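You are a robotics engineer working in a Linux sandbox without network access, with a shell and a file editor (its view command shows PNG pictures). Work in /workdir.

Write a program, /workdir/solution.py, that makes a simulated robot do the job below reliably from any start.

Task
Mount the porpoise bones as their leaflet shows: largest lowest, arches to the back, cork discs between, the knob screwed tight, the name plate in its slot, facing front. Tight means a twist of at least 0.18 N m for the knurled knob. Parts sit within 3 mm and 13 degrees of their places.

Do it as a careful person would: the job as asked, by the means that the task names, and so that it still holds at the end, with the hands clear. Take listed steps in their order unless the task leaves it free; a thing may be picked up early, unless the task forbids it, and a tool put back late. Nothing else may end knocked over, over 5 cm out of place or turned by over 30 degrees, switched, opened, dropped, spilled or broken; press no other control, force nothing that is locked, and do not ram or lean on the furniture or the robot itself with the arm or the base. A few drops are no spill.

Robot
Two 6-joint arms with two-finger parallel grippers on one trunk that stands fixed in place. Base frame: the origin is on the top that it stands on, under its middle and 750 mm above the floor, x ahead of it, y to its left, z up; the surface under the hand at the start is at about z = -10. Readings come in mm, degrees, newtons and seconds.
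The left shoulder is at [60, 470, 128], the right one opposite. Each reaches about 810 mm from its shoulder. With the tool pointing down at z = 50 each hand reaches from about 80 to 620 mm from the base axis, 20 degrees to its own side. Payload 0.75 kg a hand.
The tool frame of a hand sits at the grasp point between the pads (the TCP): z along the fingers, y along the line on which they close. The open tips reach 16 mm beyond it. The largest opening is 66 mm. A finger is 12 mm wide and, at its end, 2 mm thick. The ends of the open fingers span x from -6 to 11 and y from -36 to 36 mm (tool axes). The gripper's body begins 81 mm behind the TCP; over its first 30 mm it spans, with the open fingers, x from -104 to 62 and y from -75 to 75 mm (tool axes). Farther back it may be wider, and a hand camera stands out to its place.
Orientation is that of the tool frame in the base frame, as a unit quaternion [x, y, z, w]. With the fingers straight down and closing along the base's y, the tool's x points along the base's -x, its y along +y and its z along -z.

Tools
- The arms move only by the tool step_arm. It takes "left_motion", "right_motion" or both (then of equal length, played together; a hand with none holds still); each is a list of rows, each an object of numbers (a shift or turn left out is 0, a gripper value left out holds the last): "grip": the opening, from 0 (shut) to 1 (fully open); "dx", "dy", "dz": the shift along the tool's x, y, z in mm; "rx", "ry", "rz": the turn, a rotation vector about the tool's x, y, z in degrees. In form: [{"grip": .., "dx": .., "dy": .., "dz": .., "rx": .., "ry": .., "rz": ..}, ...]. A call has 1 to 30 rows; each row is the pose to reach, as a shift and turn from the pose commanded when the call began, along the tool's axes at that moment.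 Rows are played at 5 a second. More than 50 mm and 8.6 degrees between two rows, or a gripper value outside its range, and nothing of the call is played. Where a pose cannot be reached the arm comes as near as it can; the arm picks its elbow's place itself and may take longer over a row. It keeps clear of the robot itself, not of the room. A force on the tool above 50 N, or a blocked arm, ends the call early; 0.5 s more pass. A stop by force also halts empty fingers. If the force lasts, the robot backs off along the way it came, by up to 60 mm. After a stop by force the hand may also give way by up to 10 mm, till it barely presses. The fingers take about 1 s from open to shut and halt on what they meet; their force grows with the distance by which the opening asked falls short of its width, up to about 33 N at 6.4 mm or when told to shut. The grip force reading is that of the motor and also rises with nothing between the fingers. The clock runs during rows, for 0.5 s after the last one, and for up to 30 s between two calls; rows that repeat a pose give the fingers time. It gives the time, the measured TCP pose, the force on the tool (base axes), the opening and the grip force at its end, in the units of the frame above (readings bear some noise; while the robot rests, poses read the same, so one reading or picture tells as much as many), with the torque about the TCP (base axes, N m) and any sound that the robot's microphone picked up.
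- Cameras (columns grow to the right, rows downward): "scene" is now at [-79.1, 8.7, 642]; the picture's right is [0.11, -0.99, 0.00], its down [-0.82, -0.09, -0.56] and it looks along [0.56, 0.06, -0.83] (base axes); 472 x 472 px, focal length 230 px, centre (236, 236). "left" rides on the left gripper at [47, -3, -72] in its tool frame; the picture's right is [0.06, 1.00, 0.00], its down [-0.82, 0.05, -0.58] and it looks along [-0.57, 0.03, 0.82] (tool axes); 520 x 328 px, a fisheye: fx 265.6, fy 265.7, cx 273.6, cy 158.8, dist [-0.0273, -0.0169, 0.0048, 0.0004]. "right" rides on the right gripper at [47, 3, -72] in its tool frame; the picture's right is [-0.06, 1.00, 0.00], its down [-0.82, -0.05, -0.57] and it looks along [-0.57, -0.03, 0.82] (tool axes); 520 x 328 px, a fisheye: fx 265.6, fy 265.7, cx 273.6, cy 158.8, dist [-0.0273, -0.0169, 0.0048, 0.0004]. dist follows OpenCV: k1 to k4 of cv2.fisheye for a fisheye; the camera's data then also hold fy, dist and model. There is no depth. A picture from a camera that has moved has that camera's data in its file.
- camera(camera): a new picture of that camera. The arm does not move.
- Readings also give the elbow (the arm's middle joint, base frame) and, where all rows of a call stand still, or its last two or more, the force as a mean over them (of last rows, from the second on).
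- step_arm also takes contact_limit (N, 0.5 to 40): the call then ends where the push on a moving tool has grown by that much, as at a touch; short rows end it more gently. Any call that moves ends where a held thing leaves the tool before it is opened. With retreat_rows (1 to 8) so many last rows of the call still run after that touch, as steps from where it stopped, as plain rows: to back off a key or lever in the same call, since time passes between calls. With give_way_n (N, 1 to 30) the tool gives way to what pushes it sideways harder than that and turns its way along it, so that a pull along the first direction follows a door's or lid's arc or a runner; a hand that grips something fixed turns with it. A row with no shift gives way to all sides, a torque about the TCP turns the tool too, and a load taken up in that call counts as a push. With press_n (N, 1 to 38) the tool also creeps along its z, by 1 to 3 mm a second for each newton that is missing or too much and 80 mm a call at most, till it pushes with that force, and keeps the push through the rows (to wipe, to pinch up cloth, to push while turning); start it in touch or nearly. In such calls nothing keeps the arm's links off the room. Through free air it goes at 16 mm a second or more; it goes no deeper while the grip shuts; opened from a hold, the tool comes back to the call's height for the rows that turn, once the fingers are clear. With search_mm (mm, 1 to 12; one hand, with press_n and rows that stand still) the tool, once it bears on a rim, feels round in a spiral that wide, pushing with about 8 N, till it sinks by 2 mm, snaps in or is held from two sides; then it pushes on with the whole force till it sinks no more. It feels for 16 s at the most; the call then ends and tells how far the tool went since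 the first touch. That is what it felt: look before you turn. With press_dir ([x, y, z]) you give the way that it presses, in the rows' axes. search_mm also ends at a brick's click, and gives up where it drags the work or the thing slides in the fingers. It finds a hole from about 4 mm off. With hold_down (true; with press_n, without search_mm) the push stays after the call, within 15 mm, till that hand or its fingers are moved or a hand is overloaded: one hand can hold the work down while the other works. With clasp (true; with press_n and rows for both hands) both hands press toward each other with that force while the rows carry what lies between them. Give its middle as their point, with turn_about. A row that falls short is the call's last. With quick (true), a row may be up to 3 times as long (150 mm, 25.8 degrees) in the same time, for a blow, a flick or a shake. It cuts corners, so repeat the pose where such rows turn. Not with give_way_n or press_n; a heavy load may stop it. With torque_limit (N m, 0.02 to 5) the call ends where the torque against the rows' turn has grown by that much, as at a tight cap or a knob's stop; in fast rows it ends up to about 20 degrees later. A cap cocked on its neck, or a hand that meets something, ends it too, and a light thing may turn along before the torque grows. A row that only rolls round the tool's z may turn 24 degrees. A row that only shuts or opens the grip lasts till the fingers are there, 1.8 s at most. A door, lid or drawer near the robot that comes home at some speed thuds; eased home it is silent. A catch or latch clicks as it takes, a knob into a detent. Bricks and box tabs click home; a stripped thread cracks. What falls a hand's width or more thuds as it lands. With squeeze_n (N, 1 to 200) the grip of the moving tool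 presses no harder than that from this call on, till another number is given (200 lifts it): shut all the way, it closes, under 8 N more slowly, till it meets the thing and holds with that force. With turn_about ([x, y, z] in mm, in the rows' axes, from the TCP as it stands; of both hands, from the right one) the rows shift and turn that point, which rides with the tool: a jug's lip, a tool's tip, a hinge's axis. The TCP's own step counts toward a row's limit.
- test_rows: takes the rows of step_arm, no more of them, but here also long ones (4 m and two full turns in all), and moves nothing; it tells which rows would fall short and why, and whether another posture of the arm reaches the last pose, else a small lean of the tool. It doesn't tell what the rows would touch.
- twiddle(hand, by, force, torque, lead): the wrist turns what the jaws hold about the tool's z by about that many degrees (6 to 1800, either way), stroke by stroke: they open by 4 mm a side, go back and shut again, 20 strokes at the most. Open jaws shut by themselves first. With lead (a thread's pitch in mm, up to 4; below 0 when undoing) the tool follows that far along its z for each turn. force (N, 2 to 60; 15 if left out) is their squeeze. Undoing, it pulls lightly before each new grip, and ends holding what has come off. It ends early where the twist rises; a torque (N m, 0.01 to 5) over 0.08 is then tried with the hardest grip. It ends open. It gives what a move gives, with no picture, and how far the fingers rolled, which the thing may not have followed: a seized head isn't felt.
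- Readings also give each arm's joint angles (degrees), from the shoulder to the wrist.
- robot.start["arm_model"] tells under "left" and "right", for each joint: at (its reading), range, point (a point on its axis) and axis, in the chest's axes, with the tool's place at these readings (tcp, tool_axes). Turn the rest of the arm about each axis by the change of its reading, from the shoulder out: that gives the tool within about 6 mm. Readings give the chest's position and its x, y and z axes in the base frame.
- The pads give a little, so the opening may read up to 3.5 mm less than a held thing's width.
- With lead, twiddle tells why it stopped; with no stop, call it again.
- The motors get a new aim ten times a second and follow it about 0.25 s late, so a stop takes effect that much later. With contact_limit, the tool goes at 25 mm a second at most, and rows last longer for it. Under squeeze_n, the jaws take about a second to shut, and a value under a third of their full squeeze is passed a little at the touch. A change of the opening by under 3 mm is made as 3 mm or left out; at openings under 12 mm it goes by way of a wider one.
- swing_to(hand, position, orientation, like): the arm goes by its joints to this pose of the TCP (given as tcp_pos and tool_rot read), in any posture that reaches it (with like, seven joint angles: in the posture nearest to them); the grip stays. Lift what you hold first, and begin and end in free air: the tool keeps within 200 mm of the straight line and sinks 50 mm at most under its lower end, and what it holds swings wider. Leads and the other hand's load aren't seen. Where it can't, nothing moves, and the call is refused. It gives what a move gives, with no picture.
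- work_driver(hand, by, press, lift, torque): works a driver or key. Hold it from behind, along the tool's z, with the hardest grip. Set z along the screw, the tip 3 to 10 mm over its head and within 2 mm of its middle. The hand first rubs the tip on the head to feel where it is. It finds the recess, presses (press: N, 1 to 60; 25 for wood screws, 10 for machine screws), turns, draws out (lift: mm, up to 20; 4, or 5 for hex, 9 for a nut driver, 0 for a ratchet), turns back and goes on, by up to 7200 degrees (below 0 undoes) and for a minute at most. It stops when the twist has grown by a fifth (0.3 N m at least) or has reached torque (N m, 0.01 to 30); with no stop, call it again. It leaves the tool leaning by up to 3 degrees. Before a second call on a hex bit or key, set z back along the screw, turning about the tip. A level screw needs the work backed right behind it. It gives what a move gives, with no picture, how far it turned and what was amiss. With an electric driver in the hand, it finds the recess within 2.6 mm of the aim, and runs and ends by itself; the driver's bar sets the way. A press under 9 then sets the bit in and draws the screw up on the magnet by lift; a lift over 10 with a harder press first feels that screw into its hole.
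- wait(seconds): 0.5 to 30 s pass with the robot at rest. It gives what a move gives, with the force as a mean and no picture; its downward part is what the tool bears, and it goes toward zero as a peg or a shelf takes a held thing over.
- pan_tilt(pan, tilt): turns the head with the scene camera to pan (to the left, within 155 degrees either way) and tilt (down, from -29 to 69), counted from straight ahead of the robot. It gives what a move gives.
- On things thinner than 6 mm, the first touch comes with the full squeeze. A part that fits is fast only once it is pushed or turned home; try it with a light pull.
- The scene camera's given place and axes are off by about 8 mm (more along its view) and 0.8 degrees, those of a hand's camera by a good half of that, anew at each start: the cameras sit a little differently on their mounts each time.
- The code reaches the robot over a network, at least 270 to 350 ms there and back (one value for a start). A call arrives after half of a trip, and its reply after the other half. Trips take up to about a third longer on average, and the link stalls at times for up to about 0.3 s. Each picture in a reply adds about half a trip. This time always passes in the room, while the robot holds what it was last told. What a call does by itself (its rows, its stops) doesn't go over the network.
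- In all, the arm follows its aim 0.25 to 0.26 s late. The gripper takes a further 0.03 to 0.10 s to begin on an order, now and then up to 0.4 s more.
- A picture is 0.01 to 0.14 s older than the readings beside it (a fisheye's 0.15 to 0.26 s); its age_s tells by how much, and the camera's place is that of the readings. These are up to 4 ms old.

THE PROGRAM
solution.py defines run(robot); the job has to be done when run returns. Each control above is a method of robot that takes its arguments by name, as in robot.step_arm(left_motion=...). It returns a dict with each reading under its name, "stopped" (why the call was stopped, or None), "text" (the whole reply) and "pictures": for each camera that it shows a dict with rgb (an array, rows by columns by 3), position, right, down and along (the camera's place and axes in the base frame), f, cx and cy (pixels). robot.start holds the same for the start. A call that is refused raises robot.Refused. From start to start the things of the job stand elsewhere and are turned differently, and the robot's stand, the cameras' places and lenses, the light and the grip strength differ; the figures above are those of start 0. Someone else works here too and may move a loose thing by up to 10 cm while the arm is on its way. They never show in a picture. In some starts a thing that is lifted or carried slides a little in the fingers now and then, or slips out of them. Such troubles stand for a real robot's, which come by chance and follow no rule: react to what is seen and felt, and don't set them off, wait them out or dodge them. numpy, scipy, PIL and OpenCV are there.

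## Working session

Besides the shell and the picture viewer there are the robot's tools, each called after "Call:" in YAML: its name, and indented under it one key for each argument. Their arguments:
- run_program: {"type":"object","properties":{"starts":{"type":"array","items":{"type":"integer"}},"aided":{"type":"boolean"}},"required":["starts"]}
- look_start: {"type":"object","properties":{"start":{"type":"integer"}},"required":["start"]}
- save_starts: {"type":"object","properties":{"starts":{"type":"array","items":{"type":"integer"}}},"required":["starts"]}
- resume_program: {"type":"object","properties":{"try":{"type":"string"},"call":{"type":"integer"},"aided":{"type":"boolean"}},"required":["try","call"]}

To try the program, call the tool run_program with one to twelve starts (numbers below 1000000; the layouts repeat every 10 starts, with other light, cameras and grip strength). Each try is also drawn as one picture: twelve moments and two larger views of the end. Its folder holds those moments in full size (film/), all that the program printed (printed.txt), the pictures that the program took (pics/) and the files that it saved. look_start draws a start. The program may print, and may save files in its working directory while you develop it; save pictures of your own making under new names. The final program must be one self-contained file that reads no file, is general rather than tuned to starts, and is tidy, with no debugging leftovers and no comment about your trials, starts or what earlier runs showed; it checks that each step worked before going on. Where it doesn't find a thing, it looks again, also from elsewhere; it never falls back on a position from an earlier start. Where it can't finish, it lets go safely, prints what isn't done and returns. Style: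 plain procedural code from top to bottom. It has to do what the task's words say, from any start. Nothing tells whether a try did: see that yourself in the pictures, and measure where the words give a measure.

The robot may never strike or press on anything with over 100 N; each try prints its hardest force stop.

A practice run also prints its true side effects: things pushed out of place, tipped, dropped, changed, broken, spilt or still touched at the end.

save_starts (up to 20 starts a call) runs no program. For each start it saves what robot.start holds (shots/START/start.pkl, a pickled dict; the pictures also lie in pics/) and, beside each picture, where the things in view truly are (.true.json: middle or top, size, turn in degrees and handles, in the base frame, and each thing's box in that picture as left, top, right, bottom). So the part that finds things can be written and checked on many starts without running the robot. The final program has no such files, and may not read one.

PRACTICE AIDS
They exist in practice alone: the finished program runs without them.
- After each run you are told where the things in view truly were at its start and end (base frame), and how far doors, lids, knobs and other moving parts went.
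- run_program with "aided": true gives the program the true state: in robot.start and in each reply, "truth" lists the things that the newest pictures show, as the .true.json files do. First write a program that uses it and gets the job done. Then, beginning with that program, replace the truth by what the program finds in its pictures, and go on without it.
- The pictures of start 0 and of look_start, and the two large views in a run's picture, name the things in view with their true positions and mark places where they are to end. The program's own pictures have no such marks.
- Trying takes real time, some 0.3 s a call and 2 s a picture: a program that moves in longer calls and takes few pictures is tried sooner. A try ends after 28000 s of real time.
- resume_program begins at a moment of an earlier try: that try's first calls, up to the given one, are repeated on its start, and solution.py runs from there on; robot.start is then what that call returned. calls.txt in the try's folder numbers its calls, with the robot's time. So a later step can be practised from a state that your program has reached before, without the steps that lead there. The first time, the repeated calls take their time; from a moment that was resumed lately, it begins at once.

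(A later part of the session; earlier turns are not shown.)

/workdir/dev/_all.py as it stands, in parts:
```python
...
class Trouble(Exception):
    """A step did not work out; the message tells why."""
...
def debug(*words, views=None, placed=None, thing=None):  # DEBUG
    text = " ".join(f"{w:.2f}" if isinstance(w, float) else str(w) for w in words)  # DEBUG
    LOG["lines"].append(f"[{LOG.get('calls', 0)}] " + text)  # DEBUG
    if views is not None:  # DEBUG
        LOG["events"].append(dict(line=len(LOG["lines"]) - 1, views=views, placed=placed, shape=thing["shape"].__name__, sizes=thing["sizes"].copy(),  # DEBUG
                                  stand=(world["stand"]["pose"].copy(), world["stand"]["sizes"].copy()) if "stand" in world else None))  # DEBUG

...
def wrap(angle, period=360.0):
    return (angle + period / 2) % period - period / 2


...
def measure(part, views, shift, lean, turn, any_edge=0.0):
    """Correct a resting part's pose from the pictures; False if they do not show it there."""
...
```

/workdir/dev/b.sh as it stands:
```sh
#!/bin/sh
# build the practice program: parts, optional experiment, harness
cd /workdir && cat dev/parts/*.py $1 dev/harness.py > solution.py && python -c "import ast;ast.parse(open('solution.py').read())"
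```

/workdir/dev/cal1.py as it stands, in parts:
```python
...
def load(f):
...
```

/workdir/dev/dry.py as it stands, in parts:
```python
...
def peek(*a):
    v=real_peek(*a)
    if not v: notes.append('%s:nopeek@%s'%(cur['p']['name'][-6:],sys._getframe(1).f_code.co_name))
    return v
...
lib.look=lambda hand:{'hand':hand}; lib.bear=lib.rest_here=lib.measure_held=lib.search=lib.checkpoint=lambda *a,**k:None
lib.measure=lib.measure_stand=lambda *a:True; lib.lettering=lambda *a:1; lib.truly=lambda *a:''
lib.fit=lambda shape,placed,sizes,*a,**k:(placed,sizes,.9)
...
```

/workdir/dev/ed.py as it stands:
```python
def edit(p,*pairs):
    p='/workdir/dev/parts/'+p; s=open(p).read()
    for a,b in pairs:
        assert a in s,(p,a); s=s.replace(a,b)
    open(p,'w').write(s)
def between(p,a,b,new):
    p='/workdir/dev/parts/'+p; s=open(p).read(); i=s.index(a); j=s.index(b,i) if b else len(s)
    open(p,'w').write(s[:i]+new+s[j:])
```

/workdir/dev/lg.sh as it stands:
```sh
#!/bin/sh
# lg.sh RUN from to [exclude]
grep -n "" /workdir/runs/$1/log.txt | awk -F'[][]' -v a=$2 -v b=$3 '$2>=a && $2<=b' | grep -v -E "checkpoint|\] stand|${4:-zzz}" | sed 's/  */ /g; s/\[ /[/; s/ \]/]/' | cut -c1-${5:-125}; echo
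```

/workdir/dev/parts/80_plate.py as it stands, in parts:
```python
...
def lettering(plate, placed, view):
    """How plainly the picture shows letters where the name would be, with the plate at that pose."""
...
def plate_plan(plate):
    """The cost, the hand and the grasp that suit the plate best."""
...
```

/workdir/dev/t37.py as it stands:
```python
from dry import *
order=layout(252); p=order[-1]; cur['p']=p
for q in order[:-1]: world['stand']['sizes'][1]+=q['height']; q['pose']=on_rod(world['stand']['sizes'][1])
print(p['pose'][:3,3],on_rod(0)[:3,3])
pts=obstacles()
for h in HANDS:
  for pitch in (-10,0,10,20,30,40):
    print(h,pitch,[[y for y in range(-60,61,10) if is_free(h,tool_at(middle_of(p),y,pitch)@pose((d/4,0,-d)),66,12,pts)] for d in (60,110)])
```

```bash
cd /workdir && n=$(grep -c "^2" /tmp/b1); echo $n; sed -i "s/layout(252)/layout(200+$n)/" dev/t37.py; python dev/t37.py | cut -c1-150
```

```text
35
[99.3  68.23 26.6 ] [256.22 -98.05  21.5 ]
left -10 [[-60, -50, -20, -10, 0, 10, 20, 30, 40, 50, 60], [-60, -50, -40, -30, -20, -10, 0, 10, 20, 30, 40, 50, 60]]
left 0 [[-60, -50], [-60, -50, -40]]
left 10 [[-60, -50], [-60, -50, -40]]
left 20 [[-60, -50], [-60, -50, -40]]
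left 30 [[-60, -50, -40], [-60, -50, -40, -30]]
left 40 [[-60, -50, -40], [-60, -50, -40, -30]]
right -10 [[-60, -50, -20, -10, 0, 10, 20, 30, 40, 50, 60], [-60, -50, -40, -30, -20, -10, 0, 10, 20, 30, 40, 50, 60]]
right 0 [[-60, -50], [-60]]
right 10 [[], []]
right 20 [[], []]
right 30 [[], []]
right 40 [[], []]
```

```bash
cd /workdir && cat > /tmp/e.py <<'E'
import sys; sys.path.insert(0,'dev')
from ed import *
between('80_plate.py','    for yaw in sorted((ahead, ahead + 180)','def plate_plan(','''    for yaw in sorted((ahead, ahead + 180), key=lambda yaw: abs(wrap(yaw))):
        views += peek(hand, place, [(yaw + turn, pitch, far) for pitch in (30, 20, 10, 0, -10)
                                    for turn in (0, 20, -20, 40, -40, 50, -50) for far in (60, 80)])
        if views and not measure(plate, views, 3, 0, 5):
            raise Trouble("the name plate is not where it was")
        scores = [max([0] + [lettering(plate, plate["pose"] @ flip, view) for view in views]) for flip in flips]
        debug("read", 1000 * np.array(scores))
        if max(scores) > 0.02:
            plate["pose"] = plate["pose"] @ flips[np.argmax(scores)]
            break
    plate["read"] = True


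''')
E
python /tmp/e.py; sed -i 's/lib.measure=lib.measure_stand=lambda \*a:True;/lib.measure=lambda p,v,*a:bool(v); lib.measure_stand=lambda v,*a:bool(v); lib.search=lambda *a:True;/' dev/dry.py; dev/b.sh dev/x8.py; (OMP_NUM_THREADS=1 nohup python dev/dry.py 235 520 > /tmp/b1 2>&1 &) ; sleep 5; (OMP_NUM_THREADS=1 nohup python dev/dry.py 520 800 > /tmp/b2 2>&1 &); sleep 30; cat /tmp/b1
```

```text
235 (256,-98,6) 1.02  plate:restage
236 (295,55,-1) 1.09  plate:nopeek@take
```

Call:
run_program:
  starts: [60,61,62,65,66,68]
  aided: true

```text
start 60: the program ran to its end; ended at 2477 s after 1326 calls; force stops 0; side effects: none; picture: runs/028_start60/film.png
truly, at the start (base frame, mm): largest vertebra middle [414.0, -162.0, 8.0], turned -84.0 degrees; cork disc middle [192.0, 98.0, 7.0], turned -88.0 degrees; second largest vertebra middle [395.0, 231.0, 8.0], turned -94.0 degrees; cork disc middle [193.0, 50.0, 7.0], turned -88.0 degrees; third largest vertebra middle [261.0, 284.0, 7.0], turned -144.0 degrees; cork disc middle [195.0, 2.0, 7.0], turned -88.0 degrees; third smallest vertebra middle [293.0, -224.0, 7.0], turned -123.0 degrees; cork disc middle [197.0, -47.0, 7.0], turned -88.0 degrees; second smallest vertebra middle [302.0, -75.0, 6.0], turned -81.0 degrees; cork disc middle [199.0, -95.0, 7.0], turned -88.0 degrees; smallest vertebra middle [325.0, 137.0, 6.0], turned -93.0 degrees; name plate middle [182.0, 205.0, 9.0], turned -88.0 degrees; knurled knob middle [193.0, -164.0, 6.0], turned -33.0 degrees; bone display stand middle [320.0, 31.0, 95.0], turned -88.0 degrees; tail bone project board middle [407.0, 35.0, -3.0], turned -88.0 degrees; tail bone leaflet middle [558.0, 41.0, 122.0], turned -88.0 degrees
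truly, at the end (base frame, mm): largest vertebra middle [349.0, 32.0, 39.0], turned -87.0 degrees; cork disc middle [326.0, 30.0, 81.0], turned -140.0 degrees; second largest vertebra middle [346.0, 32.0, 67.0], turned -86.0 degrees; cork disc middle [325.0, 31.0, 54.0], turned -85.0 degrees; third largest vertebra middle [343.0, 32.0, 95.0], turned -86.0 degrees; cork disc middle [325.0, 31.0, 135.0], turned -41.0 degrees; third smallest vertebra middle [340.0, 32.0, 122.0], turned -87.0 degrees; cork disc middle [325.0, 31.0, 108.0], turned -53.0 degrees; second smallest vertebra middle [227.0, -65.0, 20.0], turned -51.0 degrees; cork disc middle [198.0, -95.0, 7.0], turned -85.0 degrees; smallest vertebra middle [325.0, 137.0, 6.0], turned -93.0 degrees; name plate middle [275.0, 29.0, 32.0], turned -87.0 degrees; knurled knob middle [194.0, -165.0, 6.0], turned -33.0 degrees
426 cork disc 2: the cork disc 2 is not between the fingers as it should be
856 bone 5: the bone 5 is not where it was
bone 5: not found
Not done: bone 5, cork disc 5, bone 6, knob

start 61: the program ran to its end; ended at 2485 s after 1277 calls; force stops 0; side effects: none; picture: runs/028_start61/film.png
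truly, at the start (base frame, mm): largest vertebra middle [329.0, -262.0, 14.0], turned -90.0 degrees; cork disc middle [133.0, 27.0, 13.0], turned -94.0 degrees; second largest vertebra middle [354.0, 138.0, 13.0], turned -100.0 degrees; cork disc middle [130.0, -22.0, 13.0], turned -94.0 degrees; third largest vertebra middle [239.0, 195.0, 13.0], turned 125.0 degrees; cork disc middle [126.0, -71.0, 13.0], turned -94.0 degrees; third smallest vertebra middle [105.0, -340.0, 9.0], turned 141.0 degrees; cork disc middle [123.0, -121.0, 13.0], turned -94.0 degrees; second smallest vertebra middle [225.0, -161.0, 12.0], turned -87.0 degrees; cork disc middle [119.0, -170.0, 13.0], turned -94.0 degrees; smallest vertebra middle [178.0, 62.0, 11.0], turned 177.0 degrees; name plate middle [136.0, 135.0, 15.0], turned -94.0 degrees; knurled knob middle [114.0, -249.0, 12.0], turned -94.0 degrees; tail bone leaflet middle [498.0, -73.0, 132.0], turned -94.0 degrees; bone display stand middle [256.0, -56.0, 102.0], turned -94.0 degrees; tail bone project board middle [344.0, -62.0, 3.0], turned -94.0 degrees
truly, at the end (base frame, mm): largest vertebra middle [287.0, -54.0, 45.0], turned -88.0 degrees; cork disc middle [133.0, 27.0, 13.0], turned -94.0 degrees; second largest vertebra middle [284.0, -53.0, 74.0], turned -87.0 degrees; cork disc middle [130.0, -22.0, 13.0], turned -94.0 degrees; third largest vertebra middle [267.0, 52.0, 35.0], turned -132.0 degrees; cork disc middle [126.0, -71.0, 13.0], turned -94.0 degrees; third smallest vertebra middle [105.0, -340.0, 9.0], turned 140.0 degrees; cork disc middle [263.0, -55.0, 89.0], turned -71.0 degrees; second smallest vertebra middle [222.0, -165.0, 12.0], turned -85.0 degrees; smallest vertebra middle [152.0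, 78.0, 11.0], turned 175.0 degrees; name plate middle [212.0, -53.0, 38.0], turned -92.0 degrees; knurled knob middle [114.0, -249.0, 12.0], turned -94.0 degrees; bone display stand middle [259.0, -54.0, 102.0], turned -92.0 degrees
bone 3: not found
876 name plate: no hand can bring the name plate to its place
934 name plate: the name plate is not where it was
1122 name plate: no hand can bring the name plate to its place
Not done: bone 3, cork disc 3, bone 4, cork disc 4, bone 5, cork disc 5, bone 6, knob

start 62: the program ran to its end; ended at 900 s after 485 calls; force stops 0; side effects: none; picture: runs/028_start62/film.png
truly, at the start (base frame, mm): largest vertebra middle [477.0, -180.0, 14.0], turned -88.0 degrees; cork disc middle [265.0, 34.0, 12.0], turned -89.0 degrees; second largest vertebra middle [435.0, 196.0, 13.0], turned 91.0 degrees; cork disc middle [266.0, -14.0, 12.0], turned -89.0 degrees; third largest vertebra middle [325.0, 194.0, 12.0], turned 97.0 degrees; cork disc middle [267.0, -61.0, 12.0], turned -89.0 degrees; third smallest vertebra middle [328.0, -313.0, 12.0], turned 176.0 degrees; cork disc middle [268.0, -109.0, 12.0], turned -89.0 degrees; second smallest vertebra middle [316.0, -180.0, 12.0], turned -109.0 degrees; cork disc middle [270.0, -157.0, 12.0], turned -89.0 degrees; smallest vertebra middle [397.0, 70.0, 11.0], turned -94.0 degrees; name plate middle [258.0, 139.0, 15.0], turned -89.0 degrees; knurled knob middle [243.0, -224.0, 12.0], turned 24.0 degrees; bone display stand middle [391.0, -34.0, 99.0], turned -89.0 degrees; tail bone project board middle [476.0, -32.0, 3.0], turned -89.0 degrees; tail bone leaflet middle [621.0, -26.0, 125.0], turned -89.0 degrees
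truly, at the end (base frame, mm): largest vertebra middle [418.0, -33.0, 44.0], turned -88.0 degrees; cork disc middle [265.0, 34.0, 12.0], turned -89.0 degrees; second largest vertebra middle [326.0, 85.0, 13.0], turned -89.0 degrees; cork disc middle [266.0, -14.0, 12.0], turned -89.0 degrees; third largest vertebra middle [325.0, 194.0, 12.0], turned 97.0 degrees; cork disc middle [267.0, -61.0, 12.0], turned -89.0 degrees; third smallest vertebra middle [328.0, -313.0, 12.0], turned 176.0 degrees; cork disc middle [270.0, -109.0, 12.0], turned -92.0 degrees; second smallest vertebra middle [316.0, -180.0, 12.0], turned -109.0 degrees; cork disc middle [395.0, -34.0, 58.0], turned -40.0 degrees; smallest vertebra middle [397.0, 70.0, 11.0], turned -94.0 degrees; name plate middle [258.0, 138.0, 15.0], turned -89.0 degrees; knurled knob middle [243.0, -224.0, 12.0], turned 24.0 degrees
168 bone 1: stopped in row 6 (right hand): the held thing left the tool
393 bone 2: the left hand has no free way
398 bone 2: the left hand has no free way
403 bone 2: the left hand has no free way
408 bone 2: the left hand has no free way
413 bone 2: the left hand has no free way
418 bone 2: the left hand has no free way
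423 bone 2: the left hand has no free way
428 bone 2: the left hand has no free way
433 bone 2: the left hand has no free way
436 name plate: the left hand has no free way
441 name plate: the left hand has no free way
446 name plate: the left hand has no free way
451 name plate: the left hand has no free way
456 name plate: the left hand has no free way
461 name plate: the left hand has no free way
466 name plate: the left hand has no free way
471 name plate: the left hand has no free way
476 name plate: the left hand has no free way
481 name plate: the left hand has no free way
Not done: bone 2, cork disc 2, bone 3, cork disc 3, bone 4, cork disc 4, bone 5, cork disc 5, bone 6, knob, name plate

start 65: the program ran to its end; ended at 3874 s after 2040 calls; force stops 0; side effects: none; picture: runs/028_start65/film.png
truly, at the start (base frame, mm): largest vertebra middle [371.0, -222.0, 10.0], turned -79.0 degrees; cork disc middle [119.0, 29.0, 9.0], turned -83.0 degrees; second largest vertebra middle [300.0, 135.0, 10.0], turned -94.0 degrees; cork disc middle [125.0, -21.0, 9.0], turned -83.0 degrees; third largest vertebra middle [272.0, 271.0, 5.0], turned -62.0 degrees; cork disc middle [131.0, -71.0, 9.0], turned -83.0 degrees; third smallest vertebra middle [249.0, -280.0, 9.0], turned 126.0 degrees; cork disc middle [137.0, -121.0, 9.0], turned -83.0 degrees; second smallest vertebra middle [248.0, -141.0, 8.0], turned -76.0 degrees; cork disc middle [143.0, -171.0, 9.0], turned -83.0 degrees; smallest vertebra middle [364.0, -56.0, 8.0], turned -170.0 degrees; name plate middle [101.0, 138.0, 11.0], turned -83.0 degrees; knurled knob middle [153.0, -250.0, 8.0], turned -83.0 degrees; bone display stand middle [258.0, -30.0, 101.0], turned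 -83.0 degrees; tail bone project board middle [347.0, -19.0, -1.0], turned -83.0 degrees; tail bone leaflet middle [502.0, 0.0, 128.0], turned -83.0 degrees
truly, at the end (base frame, mm): largest vertebra middle [286.0, -26.0, 42.0], turned -83.0 degrees; second largest vertebra middle [284.0, -26.0, 72.0], turned -80.0 degrees; cork disc middle [212.0, -62.0, 31.0], turned -98.0 degrees; third largest vertebra middle [281.0, -27.0, 100.0], turned -83.0 degrees; cork disc middle [263.0, -29.0, 141.0], turned -47.0 degrees; third smallest vertebra middle [278.0, -27.0, 128.0], turned -83.0 degrees; second smallest vertebra middle [275.0, -28.0, 154.0], turned -83.0 degrees; smallest vertebra middle [365.0, -56.0, 8.0], turned -170.0 degrees; name plate middle [343.0, -225.0, 12.0], turned -82.0 degrees; knurled knob middle [153.0, -250.0, 8.0], turned -83.0 degrees
cork disc 5: not found
1222 name plate: stopped in row 8 (left hand): the held thing left the tool
1417 name plate: no hand can bring the name plate to its place
1612 name plate: no hand can bring the name plate to its place
1795 name plate: no hand can bring the name plate to its place
1863 name plate: the stand is not where it was
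1919 name plate: the stand is not where it was
1975 name plate: the stand is not where it was
2032 name plate: the stand is not where it was
Not done: cork disc 5, bone 6, knob, name plate

start 66: the program ran to its end; ended at 4282 s after 2202 calls; force stops 0; side effects: tail knob was dropped, not set down; tail bone1 was dropped, not set down; tail bone2 was dropped, not set down; picture: runs/028_start66/film.png
truly, at the start (base frame, mm): largest vertebra middle [404.0, -311.0, 12.0], turned -88.0 degrees; cork disc middle [183.0, -13.0, 11.0], turned -92.0 degrees; second largest vertebra middle [434.0, 168.0, 12.0], turned 1.0 degrees; cork disc middle [181.0, -65.0, 11.0], turned -92.0 degrees; third largest vertebra middle [296.0, 192.0, 11.0], turned -83.0 degrees; cork disc middle [180.0, -118.0, 11.0], turned -92.0 degrees; third smallest vertebra middle [275.0, -354.0, 11.0], turned 24.0 degrees; cork disc middle [178.0, -170.0, 11.0], turned -92.0 degrees; second smallest vertebra middle [289.0, -209.0, 10.0], turned -85.0 degrees; cork disc middle [177.0, -223.0, 11.0], turned -92.0 degrees; smallest vertebra middle [177.0, 184.0, 9.0], turned 32.0 degrees; name plate middle [181.0, 103.0, 14.0], turned -92.0 degrees; knurled knob middle [171.0, -279.0, 10.0], turned 165.0 degrees; bone display stand middle [317.0, -95.0, 107.0], turned -92.0 degrees; tail bone project board middle [411.0, -98.0, 1.0], turned -92.0 degrees; tail bone leaflet middle [571.0, -101.0, 122.0], turned -93.0 degrees
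truly, at the end (base frame, mm): largest vertebra middle [347.0, -95.0, 46.0], turned -93.0 degrees; second largest vertebra middle [343.0, -94.0, 76.0], turned -91.0 degrees; cork disc middle [321.0, -93.0, 176.0], turned -138.0 degrees; third largest vertebra middle [340.0, -94.0, 106.0], turned -92.0 degrees; third smallest vertebra middle [337.0, -95.0, 135.0], turned -94.0 degrees; second smallest vertebra middle [334.0, -95.0, 163.0], turned -96.0 degrees; smallest vertebra middle [331.0, -95.0, 189.0], turned -97.0 degrees; name plate middle [267.0, -92.0, 38.0], turned -92.0 degrees; knurled knob middle [321.0, -93.0, 211.0], turned 34.0 degrees; bone display stand middle [316.0, -93.0, 107.0], turned -92.0 degrees
279 bone 2: the bone 2 is not where it was
488 bone 3: the bone 3 is not between the fingers as it should be
1291 knob: no hand can bring the knob to its place
1328 knob: the right hand cannot reach its place
1364 knob: the right hand cannot reach its place
1741 name plate: the name plate is not where it was
1853 name plate: the name plate is not where it was
1909 name plate: the name plate is not where it was
All parts are mounted.

start 68: the program ran to its end; ended at 4128 s after 2157 calls; force stops 0; side effects: none; picture: runs/028_start68/film.png
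truly, at the start (base frame, mm): largest vertebra middle [417.0, -325.0, 15.0], turned -90.0 degrees; cork disc middle [205.0, -9.0, 14.0], turned -94.0 degrees; second largest vertebra middle [447.0, 111.0, 15.0], turned -100.0 degrees; cork disc middle [201.0, -62.0, 14.0], turned -94.0 degrees; third largest vertebra middle [329.0, 126.0, 14.0], turned -171.0 degrees; cork disc middle [197.0, -116.0, 14.0], turned -94.0 degrees; third smallest vertebra middle [284.0, -379.0, 14.0], turned -106.0 degrees; cork disc middle [193.0, -170.0, 14.0], turned -94.0 degrees; second smallest vertebra middle [305.0, -214.0, 13.0], turned -87.0 degrees; cork disc middle [189.0, -223.0, 14.0], turned -94.0 degrees; smallest vertebra middle [357.0, 17.0, 13.0], turned -99.0 degrees; name plate middle [209.0, 110.0, 17.0], turned -94.0 degrees; knurled knob middle [183.0, -288.0, 13.0], turned 40.0 degrees
truly, at the end (base frame, mm): largest vertebra middle [370.0, -99.0, 50.0], turned -89.0 degrees; second largest vertebra middle [367.0, -100.0, 81.0], turned -90.0 degrees; third largest vertebra middle [364.0, -100.0, 112.0], turned 89.0 degrees; third smallest vertebra middle [361.0, -100.0, 141.0], turned 88.0 degrees; second smallest vertebra middle [357.0, -101.0, 170.0], turned 82.0 degrees; smallest vertebra middle [354.0, -101.0, 197.0], turned -96.0 degrees; name plate middle [289.0, -95.0, 42.0], turned -94.0 degrees; knurled knob middle [321.0, -735.0, 8.0], turned 86.0 degrees; bone display stand middle [339.0, -99.0, 112.0], turned -95.0 degrees
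527 bone 3: the right hand has no free way
1112 bone 6: the bone 6 is not where it was
1214 bone 6: the stand is not where it was
knob: not found
1796 name plate: no hand can bring the name plate to its place
1995 name plate: no hand can bring the name plate to its place
Not done: knob
```

```bash
cd /workdir; cat /tmp/b1 /tmp/b2 | wc -l; cat /tmp/b1 /tmp/b2 | sed 's/ *plate:nopeek@take//' | grep "FAIL\|DRAG\|nopeek\|tight\|-no\|Error" | cut -c1-250; cat /tmp/b1 /tmp/b2 | grep -c "plate:nopeek@take"; cat > dev/t39.py <<'E'
import pickle,sys,numpy as np
N={'bone 1':'largest vertebra','bone 2':'second largest vertebra','bone 3':'third largest vertebra','bone 4':'third smallest vertebra','bone 5':'second smallest vertebra','bone 6':'smallest vertebra','knob':'knurled knob','name plate':'name plate'}
for d in sys.argv[1:]:
    L=pickle.load(open(d+'/log.pkl','rb')); o=[]
    for l in L['lines']:
        if '] DROP' in l:
            n=int(l[1:l.index(']')]); name=l.split('DROP ')[1].split(' lift')[0].split(' carry')[0]; z=float(l[l.rindex('[')+1:-1].split()[2])
            if name not in N: o.append('d%d'%z); continue
            T=[t for k,_,r in L['replies'] if k>n+4 for t in r.get('truth',[]) if t['name']==N[name]]
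            o.append('%s%s@%d:z%d>t%s'%(name[0],name[-1],n,z,T[0]['tilt'] if T else '?'))
    print(d[-2:],' '.join(o))
E
python dev/t39.py runs/028*
```

```text
565
242 (384,-34,3) 0.94 bone 6:restage-no bone 6:DRAG bone 6:restage-no bone 6:DRAG
458 (294,-93,7) 1.04 bone 6:tight-2/2/23@thread
655 (248,-38,5) 1.01  plate:restage  plate:nopeek@mount_plate
674 (363,9,-2) 0.99 bone 2:restage bone 6:nopeek@take bone 6:restage
687 (380,-51,5) 0.95 bone 6:restage-no FAIL bone 6(99,6,-102): no hand can get at the bone 6@['planned', 'g']
719 (312,9,6) 1.07 bone 6:restage-no bone 6:DRAG bone 6:restage
740 (364,-90,4) 0.97 bone 6:restage-no bone 6:tight52/2/2@drag_clear bone 6:DRAG bone 6:restage
779 (245,-12,6) 1.00  plate:restage  plate:nopeek@mount_plate
782 (278,55,-4) 0.93 FAIL name plate(-125,166,0): the right hand cannot reach its pl@['slot_plate', 'slide']
797 (309,35,7) 0.99 bone 5:restage-no bone 5:DRAG
9
60 b1@122:z268>t0 d48 b2@296:z92>t0 d229 b3@509:z283>t3 d60 b4@677:z247>t0 d283 b5@906:z241>t90 ne@1130:z90>t10 ne@1189:z88>t180
61 b1@121:z249>t0 d247 b2@292:z220>t0 d50 b3@458:z259>t90 ne@676:z120>t109 ne@1198:z57>t0
62 b1@121:z253>t0 d255 b2@385:z260>t0
65 b1@123:z221>t0 d66 b2@291:z151>t0 d63 b3@458:z114>t8 d144 b4@623:z263>t18 d258 b5@775:z47>t0 d242 ne@1089:z122>t0 ne@1144:z148>t90
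66 b1@121:z254>t0 d62 b2@325:z278>t0 d267 b3@492:z55>t0 d277 b4@656:z268>t23 d41 b5@814:z275>t27 d139 b6@974:z273>t0 kb@1053:z48>t0 kb@1099:z262>t90 ne@1626:z84>t90 ne@1995:z190>t180
68 b1@124:z275>t0 d79 b2@300:z239>t0 d278 b3@478:z284>t179 d259 b4@719:z273>t180 d56 b5@920:z275>t160 d61 b6@1164:z285>t5 kb@1306:z264>t90 ne@1527:z76>t0 ne@1587:z209>t90
```

```bash
cd /workdir && dev/lg.sh 028_start62 380 400 | cut -c1-110; python - <<'E'
import pickle
for run,a,b in (('028_start62',383,399),('028_start68',521,528)):
    L=pickle.load(open('runs/%s/log.pkl'%run,'rb'))
    for n,k,r in L['replies']:
        if a<=n<=b and 't' in r: print(n,k[:4],*[x for h in('left','right') for x in ([round(v) for v in r[h+'_tcp_pos']],r[h+'_gripper_width'])])
E
dev/lg.sh 028_start68 505 530 | cut -c1-110;  dev/lg.sh 028_start66 1315 1330 | cut -c1-110; dev/lg.sh 028_start65 1855 1864 | cut -c1-110;  dev/lg.sh 028_start68 1210 1215 | cut -c1-110
```

```text
134:[380] held bone 2 [1.4 0.6 0.4 -0. -0.3 -0.4] 0.88 0.86
135:[382] held bone 2 [0.1 0. -0.1 0. -0.1 -0.1] 0.86 0.77
136:[385] DROP bone 2 carry [300.5 66.9 260.4]
137:[385] stop right forced [-0.01, 0.0, 0.03] [1.6, 3.4, 1.5]
138:[387] TROUBLE forced
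140:[393] TROUBLE the left hand has no free way
142:[398] TROUBLE the left hand has no free way

383 step [179, 404, 270] 47.7 [300, 67, 253] 42.6
384 step [179, 404, 270] 47.7 [300, 67, 260] 0.0
386 swin [179, 404, 270] 47.7 [300, 67, 260] 0.0
387 swin [179, 404, 270] 47.7 [301, 67, 260] 0.0
388 step [179, 404, 270] 47.7 [301, 68, 260] 12.0
389 step [179, 404, 270] 47.7 [290, 57, 285] 12.0
390 step [179, 404, 270] 47.7 [166, -399, 269] 12.0
391 step [179, 405, 270] 65.7 [165, -399, 269] 12.0
392 step [289, -64, 168] 65.7 [165, -399, 269] 12.0
394 step [289, -65, 166] 65.7 [165, -399, 269] 12.0
395 step [273, -53, 192] 65.7 [165, -399, 269] 12.0
396 step [273, -53, 192] 65.7 [165, -399, 269] 12.0
397 step [291, -62, 163] 65.7 [165, -399, 269] 12.0
399 step [291, -62, 163] 65.7 [165, -399, 269] 12.0
521 step [171, 392, 270] 65.9 [378, 6, 33] 52.6
522 step [171, 392, 270] 65.9 [378, 5, 33] 52.6
523 step [171, 392, 270] 65.9 [379, 6, 35] 52.6
524 step [171, 392, 270] 65.9 [380, 6, 39] 35.9
526 step [171, 392, 270] 65.9 [380, 7, 76] 35.9
528 step [171, 392, 270] 65.9 [380, 8, 89] 35.9
195:[509] measure bone 3 3 [-0.2 0.7 -0.1 -0. 0. 5.6] 0.67
196:[509] measure bone 3 3 [0. 0. 0. -0. -0. 0.2] 0.67
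198:[509] plan bone 3 4.17 right [0]
199:[509] take bone 3 right -27.98 30.00
200:[515] measure bone 3 2 [1. -1.2 -1.1 0. -0. -5.3] 0.69
201:[520] measure bone 3 3 [-0.1 0.1 0.1 -0. 0. 0.8] 0.66
202:[520] measure bone 3 1 [-0.1 0.1 0.1 0. 0. 0.] 0.70
203:[523] before closing [0.1 0.2 1.1 0.2 -0.2 0.2]
204:[525] held bone 3 [3.3 0.5 1. -0.6 0.1 -2.7] 0.13 0.71
205:[527] held bone 3 [0. -0. -0.1 0. -0. 0.] 0.72 0.77
206:[527] TROUBLE the right hand has no free way

530:[1319] measure knob 3 [0.2 0.1 1. 0. -0. -0.6] 0.97
531:[1319] measure knob 3 [-0. -0. -0. -0. 0. -0.] 0.97
533:[1319] tip up [(13, 'right')]
534:[1319] take knob right 68.65 45.00
535:[1324] measure knob 2 [-0.4 0. 0.2 0. -0. -0.] 1.00
536:[1328] measure knob 3 [-0.1 0. 0.1 -0. 0. -0.3] 0.99
537:[1328] measure knob 1 [-0. 0.1 0.1 0. 0. 0.] 0.93
538:[1328] TROUBLE the right hand cannot reach its place

597:[1856] corner [3.6 3.7 1.] plate(211,-36,28 y-84 t15) stand(258,-30,-3 y-83 t0)
598:[1857] corner [1. 3.7 0.5] plate(209,-36,28 y-84 t14) stand(258,-30,-3 y-83 t0)
599:[1858] corner [-0.6 1.5 0.3] plate(210,-33,28 y-83 t7) stand(258,-30,-3 y-83 t0)
600:[1859] corner [1.5 0.5 0.3] plate(212,-33,28 y-82 t6) stand(258,-30,-3 y-83 t0)
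601:[1863] held name plate [0.1 0.1 0. -0. -0. -0.] 0.88 0.86
603:[1863] TROUBLE the stand is not where it was

515:[1210] held bone 6 [-0. 0. 0.1 0. 0. 0.2] 0.92 0.93
516:[1212] held bone 6 [0.2 0.1 -0.2 0. -0. -0.] 0.84 0.86
520:[1214] TROUBLE the stand is not where it was
```

```bash
cd /workdir && ls dev/parts && wc -l dev/parts/* && cat dev/b.sh && cat dev/ed.py
```

```text
00_head.py
05_debug.py
10_geom.py
20_kin.py
30_clear.py
40_move.py
50_see.py
55_fit.py
57_shapes.py
60_calib.py
65_things.py
67_find.py
70_pick.py
75_knob.py
80_plate.py
90_run.py
    36 dev/parts/00_head.py
    27 dev/parts/05_debug.py
    69 dev/parts/10_geom.py
    89 dev/parts/20_kin.py
    82 dev/parts/30_clear.py
   196 dev/parts/40_move.py
    61 dev/parts/50_see.py
   116 dev/parts/55_fit.py
   120 dev/parts/57_shapes.py
    54 dev/parts/60_calib.py
   219 dev/parts/65_things.py
   276 dev/parts/67_find.py
   382 dev/parts/70_pick.py
   207 dev/parts/75_knob.py
   133 dev/parts/80_plate.py
    76 dev/parts/90_run.py
  2143 total
#!/bin/sh
# build the practice program: parts, optional experiment, harness
cd /workdir && cat dev/parts/*.py $1 dev/harness.py > solution.py && python -c "import ast;ast.parse(open('solution.py').read())"
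def edit(p,*pairs):
    p='/workdir/dev/parts/'+p; s=open(p).read()
    for a,b in pairs:
        assert a in s,(p,a); s=s.replace(a,b)
    open(p,'w').write(s)
def between(p,a,b,new):
    p='/workdir/dev/parts/'+p; s=open(p).read(); i=s.index(a); j=s.index(b,i) if b else len(s)
    open(p,'w').write(s[:i]+new+s[j:])
```

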